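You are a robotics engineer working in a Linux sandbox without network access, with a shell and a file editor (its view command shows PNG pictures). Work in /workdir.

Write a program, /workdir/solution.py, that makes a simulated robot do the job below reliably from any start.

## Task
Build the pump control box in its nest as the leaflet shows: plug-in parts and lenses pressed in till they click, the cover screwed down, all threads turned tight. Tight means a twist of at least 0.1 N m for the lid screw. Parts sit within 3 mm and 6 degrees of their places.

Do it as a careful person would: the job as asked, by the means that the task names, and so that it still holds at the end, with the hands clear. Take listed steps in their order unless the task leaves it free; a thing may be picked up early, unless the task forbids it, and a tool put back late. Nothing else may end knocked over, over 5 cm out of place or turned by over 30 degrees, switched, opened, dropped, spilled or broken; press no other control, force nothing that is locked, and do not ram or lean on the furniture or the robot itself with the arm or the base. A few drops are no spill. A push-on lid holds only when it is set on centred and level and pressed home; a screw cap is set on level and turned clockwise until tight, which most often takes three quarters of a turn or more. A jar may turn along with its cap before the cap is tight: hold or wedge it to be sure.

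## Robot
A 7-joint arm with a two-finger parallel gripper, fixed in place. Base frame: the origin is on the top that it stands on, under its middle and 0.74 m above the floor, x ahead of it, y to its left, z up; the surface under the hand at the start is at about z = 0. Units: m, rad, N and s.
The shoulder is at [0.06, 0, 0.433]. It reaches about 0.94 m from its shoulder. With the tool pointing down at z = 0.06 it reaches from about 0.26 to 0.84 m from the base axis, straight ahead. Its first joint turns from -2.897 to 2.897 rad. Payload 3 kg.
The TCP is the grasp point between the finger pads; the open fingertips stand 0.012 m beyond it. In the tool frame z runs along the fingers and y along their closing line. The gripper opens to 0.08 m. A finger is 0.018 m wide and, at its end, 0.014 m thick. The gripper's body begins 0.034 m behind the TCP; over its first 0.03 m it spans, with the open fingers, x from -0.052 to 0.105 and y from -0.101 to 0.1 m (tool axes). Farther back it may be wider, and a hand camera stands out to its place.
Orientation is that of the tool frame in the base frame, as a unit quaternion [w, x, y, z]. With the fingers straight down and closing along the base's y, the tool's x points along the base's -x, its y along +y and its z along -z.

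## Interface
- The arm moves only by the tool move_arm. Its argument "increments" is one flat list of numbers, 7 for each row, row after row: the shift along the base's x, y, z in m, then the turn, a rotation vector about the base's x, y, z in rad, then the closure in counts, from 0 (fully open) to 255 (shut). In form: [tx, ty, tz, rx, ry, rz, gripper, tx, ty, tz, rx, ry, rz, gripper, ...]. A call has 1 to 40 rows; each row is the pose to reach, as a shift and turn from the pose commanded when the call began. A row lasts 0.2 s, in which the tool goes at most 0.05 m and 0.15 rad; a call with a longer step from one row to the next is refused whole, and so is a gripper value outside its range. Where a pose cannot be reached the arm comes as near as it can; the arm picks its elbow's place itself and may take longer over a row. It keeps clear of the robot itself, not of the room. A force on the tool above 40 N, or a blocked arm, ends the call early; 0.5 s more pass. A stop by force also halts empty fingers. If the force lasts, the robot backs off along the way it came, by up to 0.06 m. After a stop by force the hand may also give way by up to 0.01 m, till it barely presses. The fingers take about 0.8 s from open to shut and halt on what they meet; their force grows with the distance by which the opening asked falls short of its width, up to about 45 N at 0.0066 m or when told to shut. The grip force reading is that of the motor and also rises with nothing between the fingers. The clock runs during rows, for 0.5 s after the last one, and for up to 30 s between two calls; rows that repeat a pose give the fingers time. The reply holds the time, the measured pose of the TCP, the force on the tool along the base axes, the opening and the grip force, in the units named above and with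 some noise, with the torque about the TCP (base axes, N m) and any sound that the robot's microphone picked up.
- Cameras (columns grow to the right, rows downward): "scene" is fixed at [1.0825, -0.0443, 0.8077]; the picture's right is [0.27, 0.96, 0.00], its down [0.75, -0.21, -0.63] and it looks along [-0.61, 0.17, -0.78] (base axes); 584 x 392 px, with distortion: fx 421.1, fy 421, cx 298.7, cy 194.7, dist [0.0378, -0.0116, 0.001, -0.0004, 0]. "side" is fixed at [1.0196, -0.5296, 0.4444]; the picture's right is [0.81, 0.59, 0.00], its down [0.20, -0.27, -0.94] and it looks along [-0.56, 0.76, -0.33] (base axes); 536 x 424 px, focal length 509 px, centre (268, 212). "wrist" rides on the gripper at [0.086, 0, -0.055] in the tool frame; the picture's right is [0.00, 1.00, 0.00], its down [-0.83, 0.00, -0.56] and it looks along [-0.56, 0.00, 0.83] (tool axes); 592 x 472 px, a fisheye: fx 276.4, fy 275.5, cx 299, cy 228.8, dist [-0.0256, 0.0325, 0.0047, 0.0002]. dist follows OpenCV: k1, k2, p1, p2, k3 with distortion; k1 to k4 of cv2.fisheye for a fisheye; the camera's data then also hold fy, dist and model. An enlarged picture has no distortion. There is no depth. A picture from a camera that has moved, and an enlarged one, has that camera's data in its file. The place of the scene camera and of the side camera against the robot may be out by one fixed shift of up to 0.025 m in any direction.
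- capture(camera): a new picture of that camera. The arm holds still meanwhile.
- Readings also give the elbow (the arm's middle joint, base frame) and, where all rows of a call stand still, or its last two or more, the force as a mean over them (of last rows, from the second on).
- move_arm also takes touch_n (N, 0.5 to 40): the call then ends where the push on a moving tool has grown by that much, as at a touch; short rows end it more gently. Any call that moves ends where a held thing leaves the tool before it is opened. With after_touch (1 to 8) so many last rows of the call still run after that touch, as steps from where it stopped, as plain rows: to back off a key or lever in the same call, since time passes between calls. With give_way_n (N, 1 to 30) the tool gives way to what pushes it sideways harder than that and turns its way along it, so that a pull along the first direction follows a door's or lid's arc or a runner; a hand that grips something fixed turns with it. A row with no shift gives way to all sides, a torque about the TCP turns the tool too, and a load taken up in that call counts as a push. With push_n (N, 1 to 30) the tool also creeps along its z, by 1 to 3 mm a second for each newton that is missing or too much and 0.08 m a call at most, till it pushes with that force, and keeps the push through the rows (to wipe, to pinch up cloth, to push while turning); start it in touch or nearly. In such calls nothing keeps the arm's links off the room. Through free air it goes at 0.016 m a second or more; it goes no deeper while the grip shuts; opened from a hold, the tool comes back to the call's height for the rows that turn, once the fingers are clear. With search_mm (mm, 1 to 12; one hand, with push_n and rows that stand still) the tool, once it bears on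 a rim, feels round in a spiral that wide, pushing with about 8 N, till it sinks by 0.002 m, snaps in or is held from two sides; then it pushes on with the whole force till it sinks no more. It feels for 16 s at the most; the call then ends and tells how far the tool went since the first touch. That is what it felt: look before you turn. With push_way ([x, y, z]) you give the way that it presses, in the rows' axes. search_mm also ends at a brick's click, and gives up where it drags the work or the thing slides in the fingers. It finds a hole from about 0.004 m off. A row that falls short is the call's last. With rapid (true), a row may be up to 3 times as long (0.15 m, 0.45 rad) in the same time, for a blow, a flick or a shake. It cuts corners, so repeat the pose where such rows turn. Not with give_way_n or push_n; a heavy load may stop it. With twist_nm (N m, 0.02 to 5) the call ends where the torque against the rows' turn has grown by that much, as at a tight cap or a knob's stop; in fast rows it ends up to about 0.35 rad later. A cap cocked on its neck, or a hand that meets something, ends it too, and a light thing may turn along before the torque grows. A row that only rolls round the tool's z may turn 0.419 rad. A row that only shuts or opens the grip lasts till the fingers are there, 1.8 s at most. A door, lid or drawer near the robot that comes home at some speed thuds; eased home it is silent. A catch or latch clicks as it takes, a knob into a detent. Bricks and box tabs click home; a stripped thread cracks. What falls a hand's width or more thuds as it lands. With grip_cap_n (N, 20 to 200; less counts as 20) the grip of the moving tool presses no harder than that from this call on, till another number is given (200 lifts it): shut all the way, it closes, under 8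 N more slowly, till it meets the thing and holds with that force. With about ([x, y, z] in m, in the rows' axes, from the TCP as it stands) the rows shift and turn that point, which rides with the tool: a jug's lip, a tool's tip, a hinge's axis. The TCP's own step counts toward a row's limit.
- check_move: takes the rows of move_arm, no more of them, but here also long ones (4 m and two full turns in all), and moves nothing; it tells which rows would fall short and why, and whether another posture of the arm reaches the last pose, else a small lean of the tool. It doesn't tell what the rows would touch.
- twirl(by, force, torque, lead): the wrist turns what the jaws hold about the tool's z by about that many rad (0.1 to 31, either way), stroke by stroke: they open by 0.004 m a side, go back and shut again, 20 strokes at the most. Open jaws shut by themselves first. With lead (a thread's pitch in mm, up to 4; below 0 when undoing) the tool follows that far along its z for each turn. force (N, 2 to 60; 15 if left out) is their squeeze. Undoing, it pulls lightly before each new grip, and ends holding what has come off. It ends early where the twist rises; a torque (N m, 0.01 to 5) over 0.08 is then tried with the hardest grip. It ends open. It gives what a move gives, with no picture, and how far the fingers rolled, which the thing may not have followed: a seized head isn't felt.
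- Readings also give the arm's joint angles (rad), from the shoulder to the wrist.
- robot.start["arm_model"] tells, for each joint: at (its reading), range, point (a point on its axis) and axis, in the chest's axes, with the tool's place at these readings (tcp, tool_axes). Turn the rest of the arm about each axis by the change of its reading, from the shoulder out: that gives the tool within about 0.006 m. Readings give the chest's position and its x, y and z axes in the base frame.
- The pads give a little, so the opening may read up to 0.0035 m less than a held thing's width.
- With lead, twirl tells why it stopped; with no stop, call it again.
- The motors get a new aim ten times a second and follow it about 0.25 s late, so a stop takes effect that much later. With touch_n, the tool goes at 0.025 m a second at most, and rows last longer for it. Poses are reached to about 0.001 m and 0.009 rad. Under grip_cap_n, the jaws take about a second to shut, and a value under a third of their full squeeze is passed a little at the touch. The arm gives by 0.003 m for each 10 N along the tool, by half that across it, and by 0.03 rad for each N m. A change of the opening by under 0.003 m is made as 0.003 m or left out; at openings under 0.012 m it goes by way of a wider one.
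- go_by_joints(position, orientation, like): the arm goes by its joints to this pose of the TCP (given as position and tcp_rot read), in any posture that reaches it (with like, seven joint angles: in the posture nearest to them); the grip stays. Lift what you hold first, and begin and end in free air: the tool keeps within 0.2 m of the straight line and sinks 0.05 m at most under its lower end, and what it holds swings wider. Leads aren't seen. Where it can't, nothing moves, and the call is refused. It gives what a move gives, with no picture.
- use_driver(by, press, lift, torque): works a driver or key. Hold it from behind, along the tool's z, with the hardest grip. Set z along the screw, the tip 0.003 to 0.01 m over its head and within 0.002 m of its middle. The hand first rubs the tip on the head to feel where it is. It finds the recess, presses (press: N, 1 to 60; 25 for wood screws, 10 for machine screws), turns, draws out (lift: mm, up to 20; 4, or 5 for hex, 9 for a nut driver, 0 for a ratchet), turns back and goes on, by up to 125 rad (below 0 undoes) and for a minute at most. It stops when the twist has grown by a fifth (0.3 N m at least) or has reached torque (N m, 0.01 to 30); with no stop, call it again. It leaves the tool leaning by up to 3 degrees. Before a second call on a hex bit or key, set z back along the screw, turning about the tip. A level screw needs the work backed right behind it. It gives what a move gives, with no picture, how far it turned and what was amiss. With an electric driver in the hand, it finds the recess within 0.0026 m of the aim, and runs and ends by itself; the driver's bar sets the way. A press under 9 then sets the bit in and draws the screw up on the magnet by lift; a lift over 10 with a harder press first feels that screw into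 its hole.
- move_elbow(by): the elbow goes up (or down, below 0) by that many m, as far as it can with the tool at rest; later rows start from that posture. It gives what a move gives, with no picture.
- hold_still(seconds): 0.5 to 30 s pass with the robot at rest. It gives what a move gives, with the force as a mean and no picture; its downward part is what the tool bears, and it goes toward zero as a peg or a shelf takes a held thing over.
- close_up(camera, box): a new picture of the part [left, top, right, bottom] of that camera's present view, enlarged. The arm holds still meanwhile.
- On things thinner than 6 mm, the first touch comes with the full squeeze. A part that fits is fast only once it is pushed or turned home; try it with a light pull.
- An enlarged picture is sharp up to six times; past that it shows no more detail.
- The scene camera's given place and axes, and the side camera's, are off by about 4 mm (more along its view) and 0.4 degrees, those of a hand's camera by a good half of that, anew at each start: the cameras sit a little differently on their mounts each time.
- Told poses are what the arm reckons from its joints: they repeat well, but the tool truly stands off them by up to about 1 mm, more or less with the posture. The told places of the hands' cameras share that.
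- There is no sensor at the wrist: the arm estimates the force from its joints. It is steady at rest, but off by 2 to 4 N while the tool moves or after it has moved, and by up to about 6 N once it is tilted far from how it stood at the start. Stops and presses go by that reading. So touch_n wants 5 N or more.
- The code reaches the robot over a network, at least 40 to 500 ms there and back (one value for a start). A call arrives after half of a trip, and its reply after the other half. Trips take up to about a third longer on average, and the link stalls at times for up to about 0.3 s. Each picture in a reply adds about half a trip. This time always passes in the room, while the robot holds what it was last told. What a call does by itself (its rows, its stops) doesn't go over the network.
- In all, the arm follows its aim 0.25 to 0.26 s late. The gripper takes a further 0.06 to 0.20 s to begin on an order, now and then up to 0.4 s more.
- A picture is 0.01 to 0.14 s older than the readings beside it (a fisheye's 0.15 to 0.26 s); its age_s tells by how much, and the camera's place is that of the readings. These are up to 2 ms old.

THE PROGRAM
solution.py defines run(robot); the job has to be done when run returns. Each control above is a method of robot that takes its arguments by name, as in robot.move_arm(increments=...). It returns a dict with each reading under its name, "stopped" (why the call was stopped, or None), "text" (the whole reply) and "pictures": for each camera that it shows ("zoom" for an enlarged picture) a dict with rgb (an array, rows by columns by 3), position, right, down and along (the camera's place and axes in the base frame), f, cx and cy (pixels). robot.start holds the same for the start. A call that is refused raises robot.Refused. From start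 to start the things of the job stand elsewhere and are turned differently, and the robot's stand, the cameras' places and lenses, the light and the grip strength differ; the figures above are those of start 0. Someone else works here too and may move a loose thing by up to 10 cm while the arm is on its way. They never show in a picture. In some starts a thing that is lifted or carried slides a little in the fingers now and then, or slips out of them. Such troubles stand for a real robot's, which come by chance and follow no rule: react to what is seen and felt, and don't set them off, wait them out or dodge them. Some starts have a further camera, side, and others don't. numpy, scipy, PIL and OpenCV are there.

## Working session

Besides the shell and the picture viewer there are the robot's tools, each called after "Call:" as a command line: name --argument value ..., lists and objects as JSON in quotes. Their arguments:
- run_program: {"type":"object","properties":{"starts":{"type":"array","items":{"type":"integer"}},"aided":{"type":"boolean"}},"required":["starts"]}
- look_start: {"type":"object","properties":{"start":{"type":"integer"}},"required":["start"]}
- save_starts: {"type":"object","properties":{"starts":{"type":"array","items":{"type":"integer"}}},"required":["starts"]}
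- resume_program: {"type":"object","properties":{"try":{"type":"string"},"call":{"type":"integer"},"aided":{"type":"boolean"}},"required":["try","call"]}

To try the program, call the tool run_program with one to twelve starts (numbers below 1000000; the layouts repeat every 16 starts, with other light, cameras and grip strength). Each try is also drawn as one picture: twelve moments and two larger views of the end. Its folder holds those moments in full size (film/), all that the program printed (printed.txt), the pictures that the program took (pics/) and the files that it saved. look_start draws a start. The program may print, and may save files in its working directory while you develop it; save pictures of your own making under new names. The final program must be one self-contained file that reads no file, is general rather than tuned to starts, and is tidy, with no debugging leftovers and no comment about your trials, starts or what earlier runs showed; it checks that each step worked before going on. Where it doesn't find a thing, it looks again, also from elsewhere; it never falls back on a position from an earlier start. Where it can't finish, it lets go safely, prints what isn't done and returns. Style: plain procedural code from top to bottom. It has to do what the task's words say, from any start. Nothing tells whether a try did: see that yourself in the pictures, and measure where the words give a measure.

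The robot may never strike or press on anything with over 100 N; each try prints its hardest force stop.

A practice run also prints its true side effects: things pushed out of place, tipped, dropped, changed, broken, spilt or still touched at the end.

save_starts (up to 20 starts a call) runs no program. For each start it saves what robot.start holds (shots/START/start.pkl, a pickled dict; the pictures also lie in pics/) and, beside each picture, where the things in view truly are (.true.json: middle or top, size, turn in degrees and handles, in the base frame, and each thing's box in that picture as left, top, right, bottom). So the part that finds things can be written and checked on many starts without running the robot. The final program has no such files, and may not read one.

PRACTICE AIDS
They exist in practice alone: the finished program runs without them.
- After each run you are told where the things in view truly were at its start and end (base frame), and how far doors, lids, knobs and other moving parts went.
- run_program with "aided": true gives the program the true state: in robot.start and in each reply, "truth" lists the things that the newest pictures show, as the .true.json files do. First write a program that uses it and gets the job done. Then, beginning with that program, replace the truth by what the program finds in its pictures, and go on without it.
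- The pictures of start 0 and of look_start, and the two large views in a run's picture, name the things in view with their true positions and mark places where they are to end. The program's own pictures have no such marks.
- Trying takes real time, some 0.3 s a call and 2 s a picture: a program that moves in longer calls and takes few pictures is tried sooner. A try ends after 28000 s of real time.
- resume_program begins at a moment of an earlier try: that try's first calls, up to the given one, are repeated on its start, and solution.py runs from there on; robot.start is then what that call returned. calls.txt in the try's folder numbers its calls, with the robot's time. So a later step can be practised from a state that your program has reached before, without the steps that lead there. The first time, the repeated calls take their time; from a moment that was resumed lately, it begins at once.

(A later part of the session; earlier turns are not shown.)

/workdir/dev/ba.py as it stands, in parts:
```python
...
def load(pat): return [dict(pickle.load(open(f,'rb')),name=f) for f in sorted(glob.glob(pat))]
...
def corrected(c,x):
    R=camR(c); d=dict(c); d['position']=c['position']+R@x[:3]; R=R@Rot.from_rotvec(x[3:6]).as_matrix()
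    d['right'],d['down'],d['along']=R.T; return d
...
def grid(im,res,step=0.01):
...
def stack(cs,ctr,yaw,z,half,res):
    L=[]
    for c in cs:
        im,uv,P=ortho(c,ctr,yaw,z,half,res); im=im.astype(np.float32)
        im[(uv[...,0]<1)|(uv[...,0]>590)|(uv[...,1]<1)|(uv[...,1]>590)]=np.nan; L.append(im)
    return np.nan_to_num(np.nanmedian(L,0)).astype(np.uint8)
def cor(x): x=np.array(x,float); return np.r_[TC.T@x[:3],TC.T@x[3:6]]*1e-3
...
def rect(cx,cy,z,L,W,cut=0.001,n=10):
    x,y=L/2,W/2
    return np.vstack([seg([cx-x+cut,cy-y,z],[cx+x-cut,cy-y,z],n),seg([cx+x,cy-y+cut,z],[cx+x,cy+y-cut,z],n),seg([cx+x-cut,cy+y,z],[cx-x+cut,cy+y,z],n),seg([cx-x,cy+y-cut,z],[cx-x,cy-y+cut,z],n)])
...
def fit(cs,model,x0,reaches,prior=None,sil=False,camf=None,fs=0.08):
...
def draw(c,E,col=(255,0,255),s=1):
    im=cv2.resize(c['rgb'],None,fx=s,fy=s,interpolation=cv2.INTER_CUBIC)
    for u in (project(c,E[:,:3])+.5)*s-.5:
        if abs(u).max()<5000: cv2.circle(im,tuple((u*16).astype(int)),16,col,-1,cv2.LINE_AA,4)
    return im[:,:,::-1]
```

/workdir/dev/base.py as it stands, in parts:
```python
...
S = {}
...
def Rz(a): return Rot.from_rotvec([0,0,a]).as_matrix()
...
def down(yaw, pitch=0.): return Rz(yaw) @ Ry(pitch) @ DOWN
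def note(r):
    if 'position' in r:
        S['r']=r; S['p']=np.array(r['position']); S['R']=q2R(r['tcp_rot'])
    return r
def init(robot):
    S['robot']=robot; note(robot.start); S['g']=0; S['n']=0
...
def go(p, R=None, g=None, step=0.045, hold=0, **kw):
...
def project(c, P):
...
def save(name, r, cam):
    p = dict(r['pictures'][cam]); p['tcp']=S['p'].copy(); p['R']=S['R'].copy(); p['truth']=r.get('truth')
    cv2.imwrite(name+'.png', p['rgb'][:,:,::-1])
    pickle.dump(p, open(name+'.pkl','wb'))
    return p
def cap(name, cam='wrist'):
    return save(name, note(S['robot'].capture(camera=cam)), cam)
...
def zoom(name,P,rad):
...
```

View /workdir/pics/m.png

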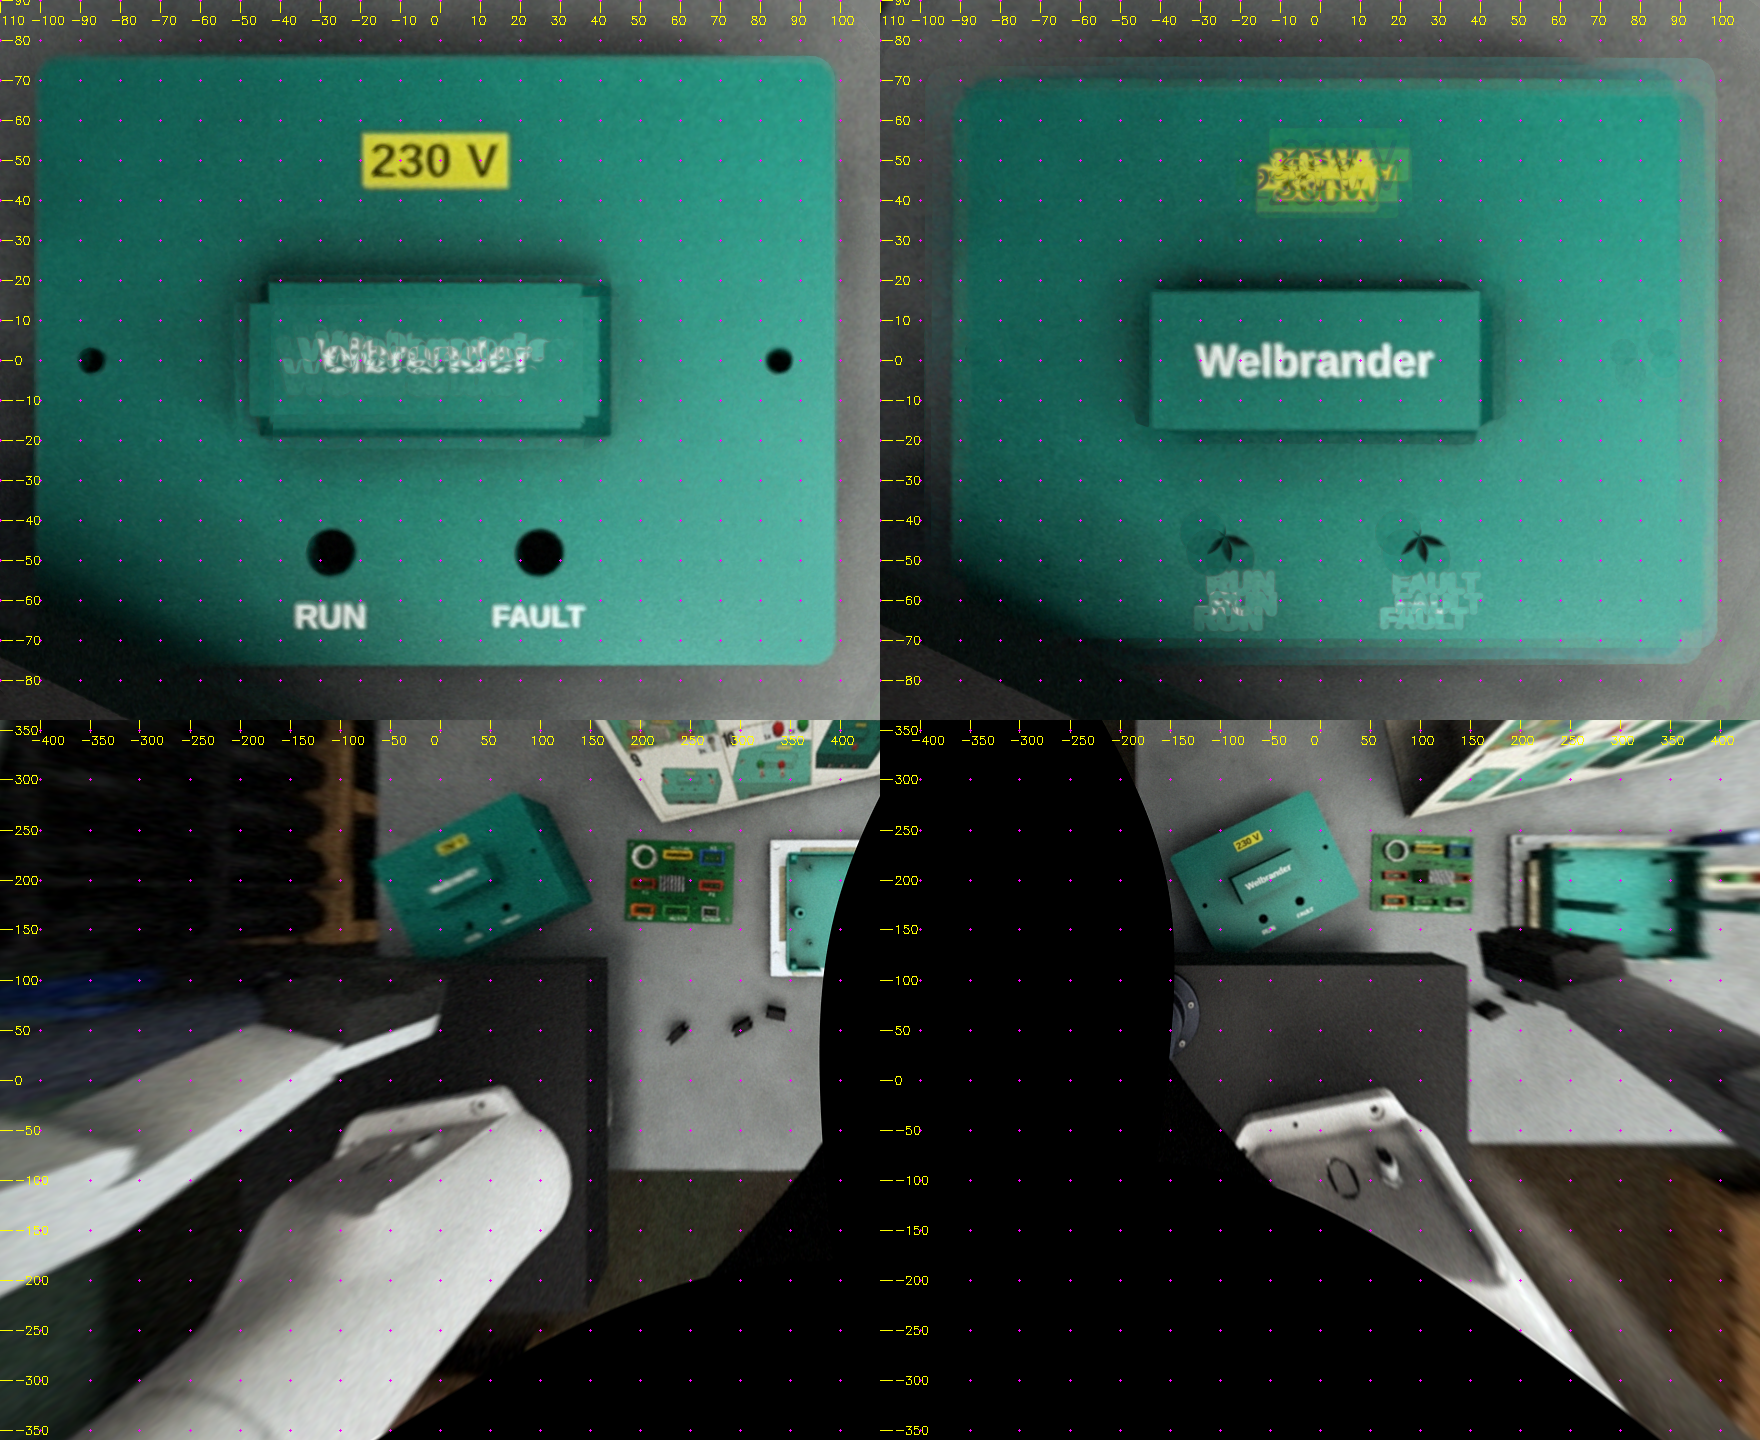

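```bash
cd /workdir; cat > dev/e4.py <<'EOF'
def zs(name,cam,P,rad):
    c=S['robot'].start['pictures'][cam]; d=np.linalg.norm(np.array(P)-c['position']); half=c['f']*rad/d
    u,v=project(c,P)[0]; H,W=c['rgb'].shape[:2]
    r=note(S['robot'].close_up(camera=cam, box=[int(max(0,u-half)),int(max(0,v-half)),int(min(W,u+half)),int(min(H,v+half))]))
    return save(name,r,'zoom')
def run(robot):
    init(robot)
    c=robot.start['pictures']['side']['position']
    P=np.array([0.55,0.12,0.3]); a=np.arctan2(*(P-c)[1::-1])
    print(a)
    for k,y in enumerate((a-np.pi,a-np.pi/2,a-3*np.pi/2)):
        y=(y+1.6)%(2*np.pi)-1.6
        go(P,down(y),hold=1); zs(f'h{k}','side',P+[0,0,0.11],0.17); zs(f'hf{k}','side',P+[0,0,0.02],0.06)
    go(P,down(0.3),g=255,hold=4); zs('hf3','side',P+[0,0,0.02],0.06); cap('closed'); zoom('closed_z',P,0.03)
    go(P,g=0,hold=4); zoom('open_z',P,0.06)
    for g in (64,128,192,220): go(P,g=g,hold=4)
    go(P,g=0)
    go([0.33,0.15,0.3],down(3.1)); zoom('pl0',[0.147,0.2,0.1],0.08)
    go([0.15,0.32,0.25],down(3.6)); zoom('pl1',[0.147,0.2,0.1],0.08)
    go([0.15,0.32,0.25],down(4.4)); zoom('pl2',[0.147,0.2,0.1],0.08)
    zs('pl3','side',[0.1,0.1,0.06],0.2)
    zs('dr','side',[0.85,0.3,0.12],0.14)
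    zs('dr1','scene',[0.85,0.3,0.12],0.14)
    print(robot.check_move(increments=[0.8,0,-0.2,0,0,0,0])['text'])
    print(robot.check_move(increments=[0.1,0,0,0,0,0,0]))
EOF
cat dev/base.py dev/e4.py > solution.py
python3 - <<'EOF'
import sys; sys.path.insert(0,'/workdir/dev')
from ba import *
ims=[]
for s in (0,1,2,4,5,8,11,14,15):
    d=pickle.load(open(f'shots/{s}/start.pkl','rb')); c=d['pictures']['scene']
    E=np.vstack([rect(-0.07,0.04,0.1,0.434,0.35,0,30),rect(-0.07,0.04,0.065,0.434,0.35,0,30)])
    ims.append(draw(c,E))
cv2.imwrite('pics/m.png',np.vstack([np.hstack(ims[i:i+3]) for i in (0,3,6)]))
EOF
```

```text
(no output)
```

Call:
run_program --starts '[13]'

```text
start 13: the program ran to its end; ended at 49 s after 31 calls; force stops 0; side effects: none; picture: runs/006_start13/film.png
truly, at the start (base frame, m): cable grommet middle [0.291, 0.109, 0.009], turned 29.0 degrees; cable grommet middle [0.336, 0.127, 0.009], turned -12.0 degrees; cable grommet middle [0.204, 0.1, 0.009], turned 41.0 degrees; control board middle [0.203, 0.305, 0.014], turned -2.0 degrees; control box cover middle [-0.039, 0.303, 0.029], turned 26.0 degrees; mains plug middle [0.537, 0.075, 0.013], turned -1.0 degrees; motor plug middle [0.596, 0.091, 0.013], turned -14.0 degrees; sensor plug middle [0.671, 0.263, 0.013], turned 32.0 degrees; fuse carrier middle [0.701, 0.052, 0.012], turned 26.0 degrees; fuse carrier middle [0.878, 0.187, 0.012], turned 8.0 degrees; motor relay middle [0.606, 0.355, 0.018], turned 13.0 degrees; program module middle [0.73, 0.352, 0.016], turned 17.0 degrees; plug-in capacitor middle [0.776, 0.148, 0.022], turned 0.0 degrees; green lamp lens middle [0.625, 0.3, 0.014], turned 0.0 degrees; red lamp lens middle [0.67, 0.3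, 0.014], turned 0.0 degrees; lid screw middle [0.715, 0.3, 0.016], turned 0.0 degrees
truly, at the end (base frame, m): cable grommet middle [0.291, 0.109, 0.009], turned 29.0 degrees; cable grommet middle [0.336, 0.127, 0.009], turned -12.0 degrees; cable grommet middle [0.204, 0.1, 0.009], turned 41.0 degrees; control board middle [0.203, 0.305, 0.014], turned -2.0 degrees; control box cover middle [-0.039, 0.303, 0.029], turned 26.0 degrees; mains plug middle [0.537, 0.075, 0.013], turned -1.0 degrees; motor plug middle [0.596, 0.091, 0.013], turned -14.0 degrees; sensor plug middle [0.671, 0.263, 0.013], turned 32.0 degrees; fuse carrier middle [0.701, 0.052, 0.012], turned 26.0 degrees; fuse carrier middle [0.878, 0.187, 0.012], turned 8.0 degrees; motor relay middle [0.606, 0.355, 0.018], turned 13.0 degrees; program module middle [0.73, 0.352, 0.016], turned 17.0 degrees; plug-in capacitor middle [0.776, 0.148, 0.022], turned 0.0 degrees; green lamp lens middle [0.625, 0.3, 0.014], turned 0.0 degrees; red lamp lens middle [0.67, 0.3, 0.014], turned 0.0 degrees; lid screw middle [0.715, 0.3, 0.016], turned 0.0 degrees
  0.     -0.0001] stop None F [-0.5, 0.7, -0.4] gap 0.08 j [0.18, 0.065, 0.061, 2.361, -0.007, 0.716, -1.363] None
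go [0.55 0.12 0.3 ] -> [0.5495 0.1199 0.301 ] rerr [-0.0001  0.0028  0.0084] stop None F [0.6, -0.5, 0.8] gap 0.08 j [-1.127, 1.723, 1.798, 2.241, -1.552, 1.841, -3.644] None
go [0.55 0.12 0.3 ] -> [0.5492 0.1203 0.3009] rerr [0.0019 0.0026 1.8397] stop None F [0.7, -0.6, 0.8] gap 0.0 j [-1.126, 1.721, 1.796, 2.241, -1.552, 1.841, -3.644] None
closed_z [220, 257, 381, 418] 785.4 290.2 -80.8 (592, 592, 3)
go [0.55 0.12 0.3 ] -> [0.5499 0.1198 0.3   ] rerr [0. 0. 0.] stop None F [1.0, -0.8, 2.6] gap 0.08 j [-1.127, 1.719, 1.794, 2.239, -1.552, 1.838, -3.646] None
open_z [136, 177, 461, 472] 311.2 297.0 107.2 (592, 592, 3)
go [0.55 0.12 0.3 ] -> [0.5499 0.1198 0.2999] rerr [0. 0. 0.] stop None F [1.0, -0.7, 2.6] gap 0.0597 j [-1.127, 1.719, 1.794, 2.239, -1.552, 1.838, -3.646] None
go [0.55 0.12 0.3 ] -> [0.5503 0.1202 0.2999] rerr [0. 0. 0.] stop None F [0.9, 0.4, 2.7] gap 0.0398 j [-1.126, 1.719, 1.794, 2.238, -1.552, 1.838, -3.646] None
go [0.55 0.12 0.3 ] -> [0.5503 0.1202 0.2999] rerr [0. 0. 0.] stop None F [0.9, 0.4, 2.8] gap 0.0199 j [-1.126, 1.719, 1.792, 2.238, -1.552, 1.838, -3.646] None
go [0.55 0.12 0.3 ] -> [0.5503 0.1202 0.2998] rerr [0. 0. 0.] stop None F [0.9, 0.4, 2.8] gap 0.0109 j [-1.126, 1.719, 1.792, 2.238, -1.552, 1.838, -3.646] None
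go [0.55 0.12 0.3 ] -> [0.5492 0.1201 0.2996] rerr [0. 0. 0.] stop None F [0.0, 0.0, 2.6] gap 0.0796 j [-1.129, 1.717, 1.792, 2.241, -1.55, 1.836, -3.644] None
go [0.33 0.15 0.3 ] -> [0.3324 0.1492 0.3004] rerr [ 0.004   0.0019 -0.0116] stop None F [-0.7, 1.6, 2.1] gap 0.0796 j [-1.485, 1.398, 1.873, 2.85, -1.236, 1.494, -1.735] None
pl0 [206, 231, 323, 348] 1241.2 472.0 -9.9 (592, 592, 3)
go [0.15 0.32 0.25] -> [0.1497 0.32   0.2497] rerr [ 0.0024 -0.0015 -0.0058] stop None F [0.8, 0.7, 0.7] gap 0.0796 j [-0.759, 0.693, 1.84, 2.854, -1.012, 0.812, -1.613] None
pl1 [328, 149, 491, 312] 773.0 -81.6 289.4 (592, 592, 3)
go [0.15 0.32 0.25] -> [0.1502 0.32   0.2501] rerr [-0.0056  0.0009 -0.0042] stop None F [-0.5, -0.4, 1.6] gap 0.0796 j [-0.712, 0.827, 1.778, 2.841, -1.127, 0.92, -2.342] None
pl2 [254, 202, 407, 355] 941.1 168.4 96.8 (592, 592, 3)
would fall short: row 1 (row 1: joint 2, 7 at its end (1 is at the shoulder); short by 0.184 m and 0.0 rad; no clear posture reaches the last pose from here)
{'stopped': None, 'text': 'every row is in reach', 'every row is in reach': '', 'pictures': {}}
```

View /workdir/pics/m.png

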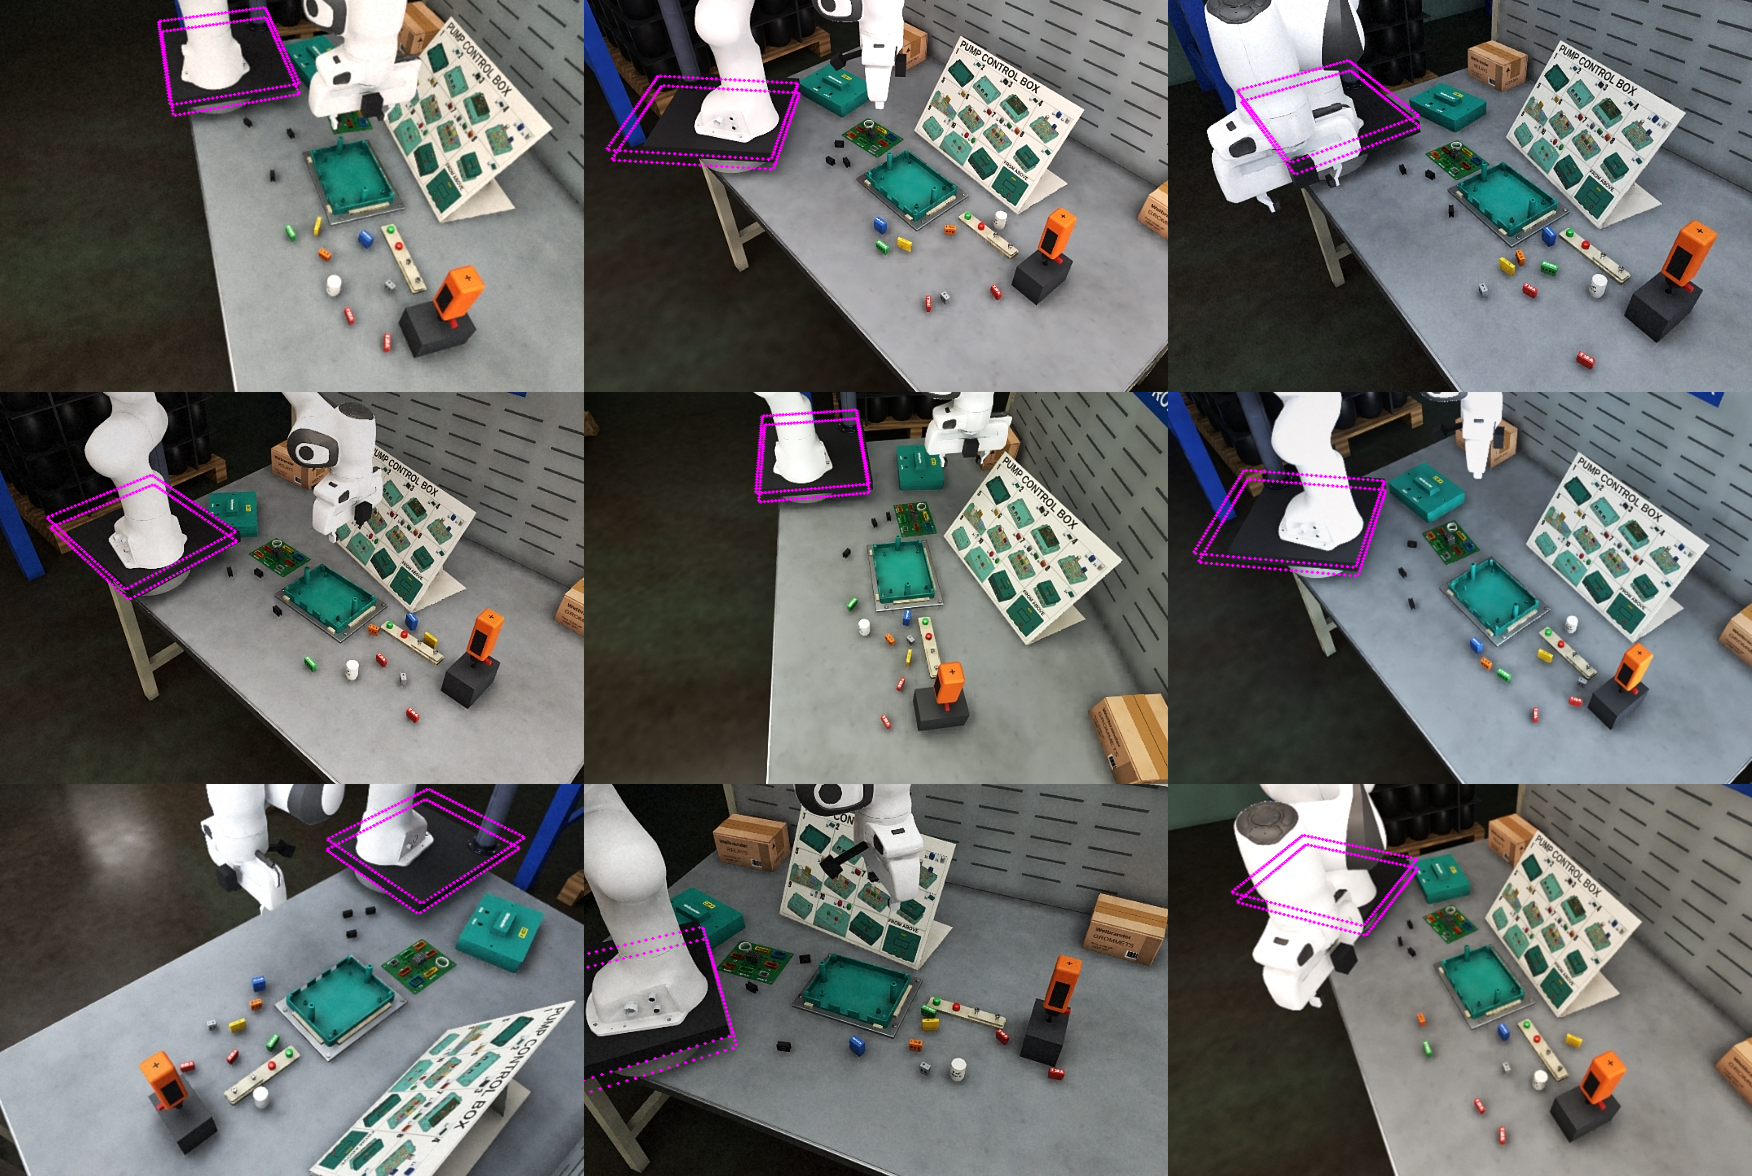

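```bash
cd /workdir; python3 - <<'EOF'
import sys; sys.path.insert(0,'/workdir/dev')
from ba import *
def side_ortho(c,half,res,zc):
    # plane through TCP, vertical, along the tool axis most across the view
    R=c['R']; v=c['tcp']-c['position']; ax=R[:,0] if abs(R[:,0]@v)<abs(R[:,1]@v) else R[:,1]
    print(c['name'],'axis','x' if abs(R[:,0]@v)<abs(R[:,1]@v) else 'y', (R.T@v).round(3))
    n=int(2*half/res); a,b=np.meshgrid((np.arange(n)-n/2+.5)*res,-(np.arange(n)-n/2+.5)*res)
    P=c['tcp']+a.reshape(-1,1)*ax-(b.reshape(-1,1)+zc)*R[:,2]
    uv=project(c,P).reshape(n,n,2).astype(np.float32)
    return grid(cv2.remap(c['rgb'],uv[...,0],uv[...,1],cv2.INTER_CUBIC),res,0.02 if half>.1 else 0.01)[:,:,::-1]
a=[side_ortho(c,0.16,0.0005,0.1) for c in load('runs/006_start13/h?.pkl')]
b=[side_ortho(c,0.064,0.0002,0.02) for c in load('runs/006_start13/hf[013].pkl')]
cv2.imwrite('pics/m.png',np.vstack([np.hstack(a),np.hstack(b)]))
EOF
```

```text
runs/006_start13/h0.pkl axis y [0.834 0.003 0.073]
runs/006_start13/h1.pkl axis x [-0.     0.834  0.073]
runs/006_start13/h2.pkl axis x [-0.007 -0.835  0.07 ]
runs/006_start13/hf0.pkl axis y [0.834 0.003 0.073]
runs/006_start13/hf1.pkl axis x [-0.     0.834  0.073]
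runs/006_start13/hf3.pkl axis x [-0.004 -0.835  0.072]
```

View /workdir/pics/m.png

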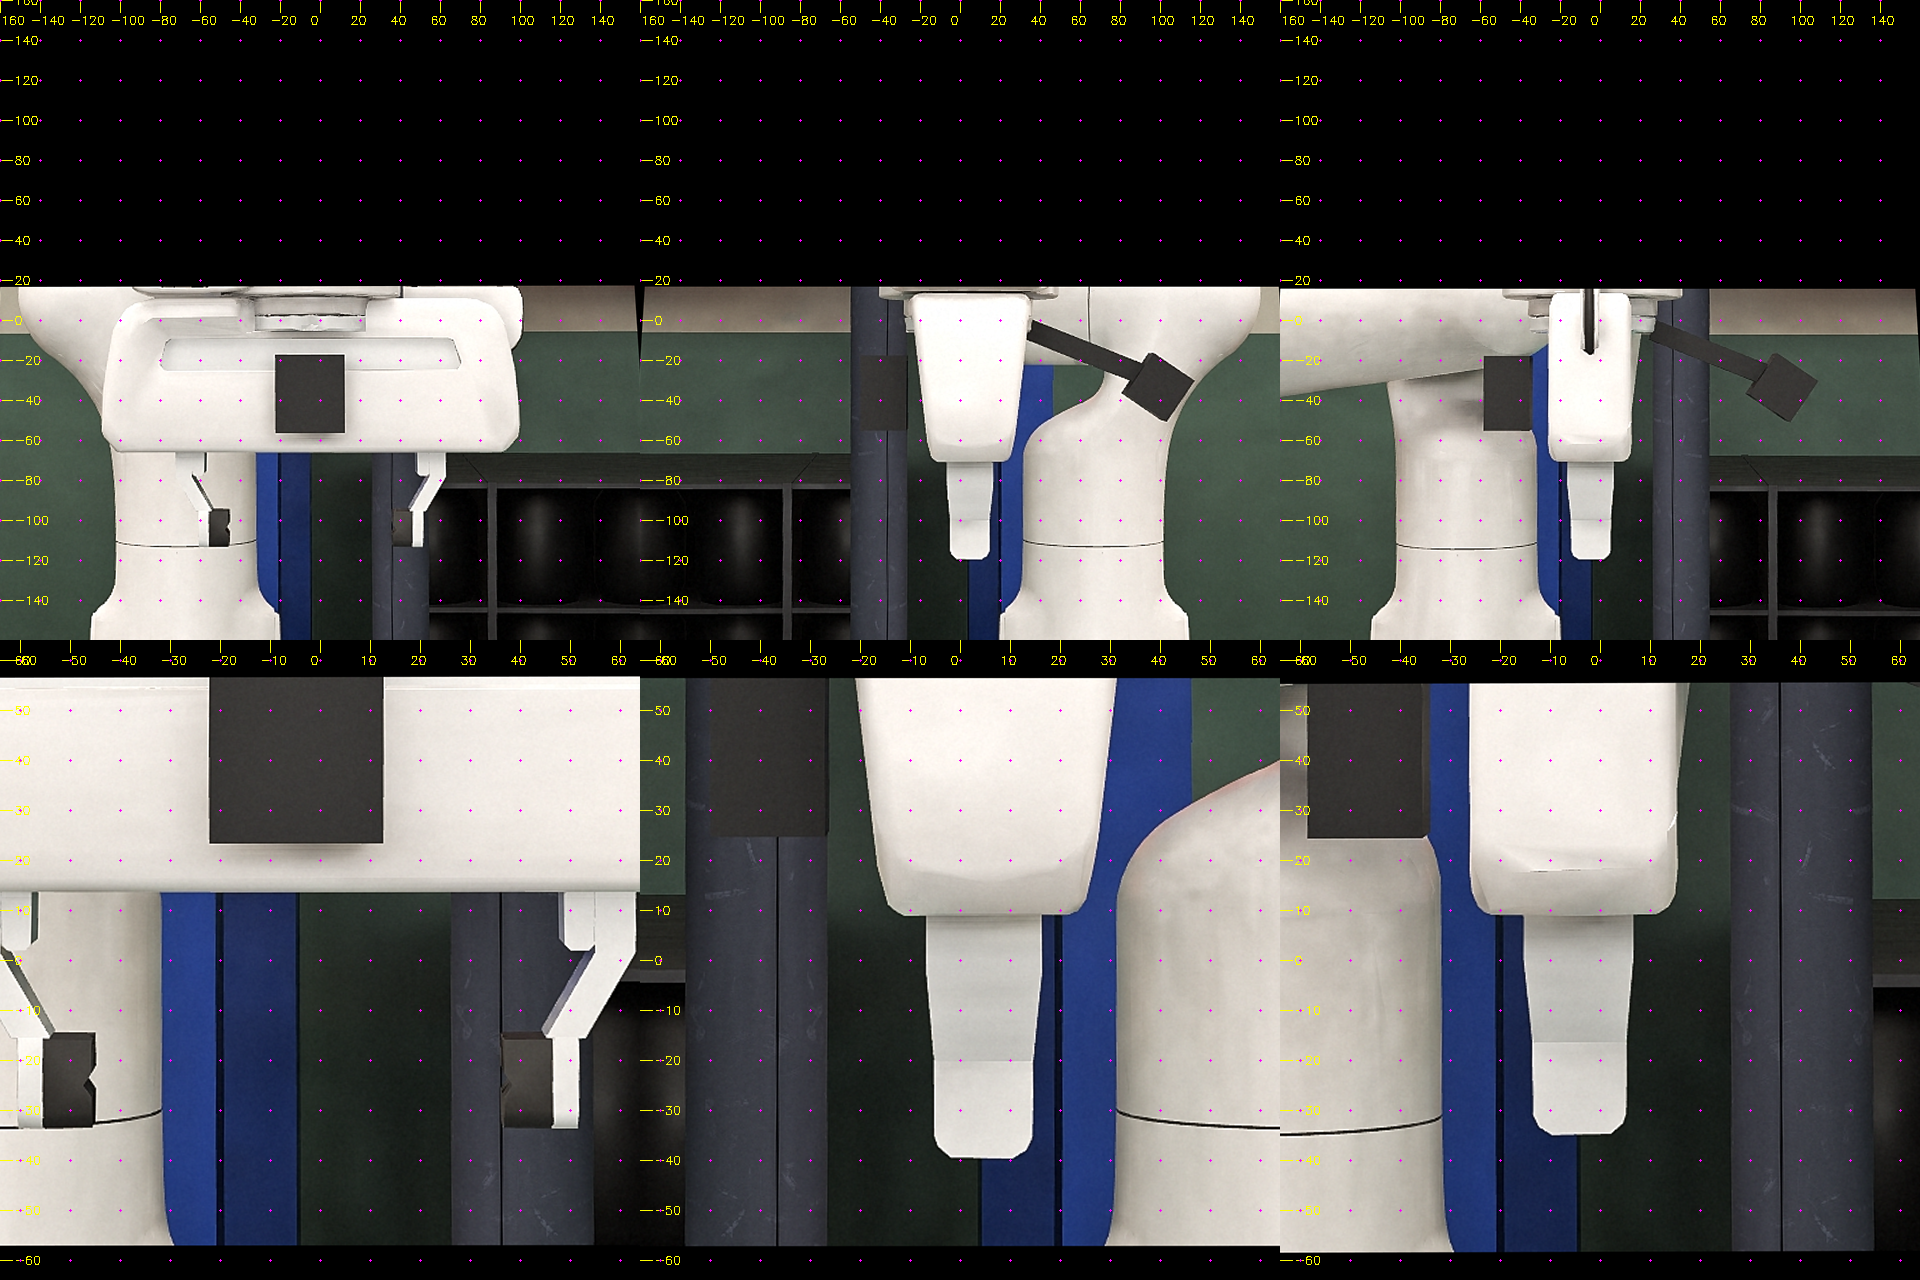

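```bash
cd /workdir; cat >> dev/ba.py <<'EOF'
SPH=np.array([[1,0,0],[0,1,0],[0,0,1],[.707,.707,0],[.707,0,.707],[0,.707,.707],[.577,.577,.577]])
SG=np.array([[i,j,k] for i in(-1,1) for j in(-1,1) for k in(-1,1)])
def block(L,W,z0,z1,r=0.,y=0):
    h=np.array([L/2,W/2,(z1-z0)/2])-r
    return (SG[:,None]*(h+r*(SPH if r else np.zeros((1,3))))).reshape(-1,3)+[0,y,(z0+z1)/2]
def lathe(*prof):
    a=np.arange(32)*np.pi/16
    return np.vstack([np.stack([d/2*np.cos(a),d/2*np.sin(a),z+0*a],1) for d,z in prof])
def sil_idx(c,pieces,step=8):
    U=[project(c,p).astype(np.float32) for p in pieces]; H=[cv2.convexHull(u,returnPoints=False)[:,0] for u in U]; out=[]
    for k,(u,h) in enumerate(zip(U,H)):
        nx=np.roll(h,-1); ln=np.linalg.norm(u[nx]-u[h],axis=1); cum=np.r_[0,np.cumsum(ln)]
        for s in np.arange(step/2,cum[-1],step):
            i=np.searchsorted(cum,s)-1; t=(s-cum[i])/ln[i]; q=u[h[i]]*(1-t)+u[nx[i]]*t
            if all(cv2.pointPolygonTest(U[j][H[j]],(float(q[0]),float(q[1])),True)<-1 for j in range(len(U)) if j!=k): out.append((k,h[i],nx[i],t))
    return out
def sil_pts(pieces,idx):
    A=np.array([pieces[k][a] for k,a,b,t in idx]);B=np.array([pieces[k][b] for k,a,b,t in idx]);t=np.array([i[3] for i in idx])[:,None]
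    return np.hstack([A+t*(B-A),(B-A)/np.linalg.norm(B-A,axis=1,keepdims=True)])
EOF
cat > dev/m3.py <<'EOF'
import sys; sys.path.insert(0,'/workdir/dev')
from ba import *
X=[1.94,-1.9,-2.4,-5.77,-1.16,-4.13]
def plug(L,W,H,hf,fl,fw,r): return [block(L,W,hf,H,r),block(L-fl,W-fw,0,hf+1)]
parts={'mains':([537,75,-1],plug,[26,12,25,9,2.4,2.4,.8]),'motor':([596,91,-14],plug,[33,12,25,9,2.4,2.4,.8]),'fuse':([701,52,26],plug,[28,10,24,9,2.4,2.4,.8]),
'sensor':([671,263,32],plug,[19,12,25,9,2.4,2.4,.8]),'module':([730,352,17],plug,[35,8,32,9,2.4,2.4,.8]),'relay':([606,355,13],plug,[29,17,36,9,2.4,2.4,.8]),
'cap':([776,148,0],lambda D,H,hf,fd,c:[lathe((D,hf),(D,H-c),(D-2*c,H)),lathe((fd,0),(fd,hf+1))],[28,43,9,25,1.2]),
'grom':([336,127,-12],lambda L,W,H,g,cl:[block(L,(W-g)/2,0,H,0,(W+g)/4),block(L,(W-g)/2,0,H,0,-(W+g)/4),block(cl,W-1,0,H)],[26,10,18,3.4,20]),
'lens':([625,300,0],lambda D,z0,z1,d2,z2:[lathe((D,z0),(D,z1),(d2,z2),(0.1,24))],[16.5,9,19,14,22.5]),
'screw':([715,300,0],lambda D,z0,z1,d2,d,zb:[lathe((D,z0),(D,z1),(d2,28)),lathe((d,zb),(d,25))],[10.5,24,27,8.5,5.5,15])}
ims=[]
for n,(p,fn,d0) in parts.items():
    cs=[corrected(c,cor(X)) for c in load(f'runs/005_start13/{n}_?.pkl')]
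    x=np.array([p[0]-.7,p[1],0,np.radians(p[2])*1e3]+d0,float); x0=x.copy()
    def pieces(x): return [q*1e-3@Rz(x[3]*1e-3).T+x[:3]*1e-3 for q in fn(*x[4:])]
    pr=np.array([3,3,1,50]+[1.5]*len(d0)); pr[6 if fn is plug or n=='grom' else 5 if n=='cap' else 2]=0.2 if n not in('lens','screw') else 1
    for reach in (0.002,0.001,0.0007,0.0004,0.0003):
        for k,c in enumerate(cs): c['idx']=sil_idx(c,pieces(x))
        x,e,fr=fit(cs,lambda x,c:sil_pts(pieces(x),c['idx']),x,[reach],pr)
    print(n,(x[:4]-x0[:4]).round(2),x[4:].round(2),round(e,3),round(fr,2))
    ims.append(cv2.resize(draw(cs[2],sil_pts(pieces(x),cs[2]['idx'])),(400,400)))
cv2.imwrite('pics/m.png',np.vstack([np.hstack(ims[:5]),np.hstack(ims[5:])]))
EOF
python3 dev/m3.py
```

```text
mains [0.06 0.06 1.21 9.14] [26.34 12.14 24.04  7.05  3.66  3.2   1.35] 0.059 0.95
motor [-0.5   0.18  1.49  2.77] [33.01 12.08 23.68  6.72  2.96  3.24  1.24] 0.032 1.0
fuse [-0.52 -0.3   1.49 -3.56] [27.9  10.03 23.08  6.77  2.9   3.04  1.21] 0.048 0.95
sensor [-0.08  0.24  1.4  -2.73] [19.27 11.67 23.72  6.42  3.42  2.48  1.33] 0.05 0.99
module [0.07 0.25 1.74 0.49] [34.81  7.89 30.46  6.42  3.01  2.91  1.25] 0.027 0.99
relay [-0.81 -0.27  0.99 -0.68] [29.01 16.96 35.17  7.22  4.25  2.95  1.17] 0.038 1.0
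cap [ 0.06 -0.13  0.17 70.7 ] [28.02 42.31  7.27 22.53  0.31] 0.061 1.0
grom [ 0.27  0.19  0.1  -7.7 ] [25.92 10.9  17.72  3.92 20.5 ] 0.046 0.96
lens [ -0.15   0.05  -0.01 111.15] [16.76  9.8  18.77 14.11 21.9 ] 0.079 0.98
screw [ -0.26  -0.09  -0.32 -17.39] [10.82 24.37 25.87  9.43  6.05 13.93] 0.055 0.99
```

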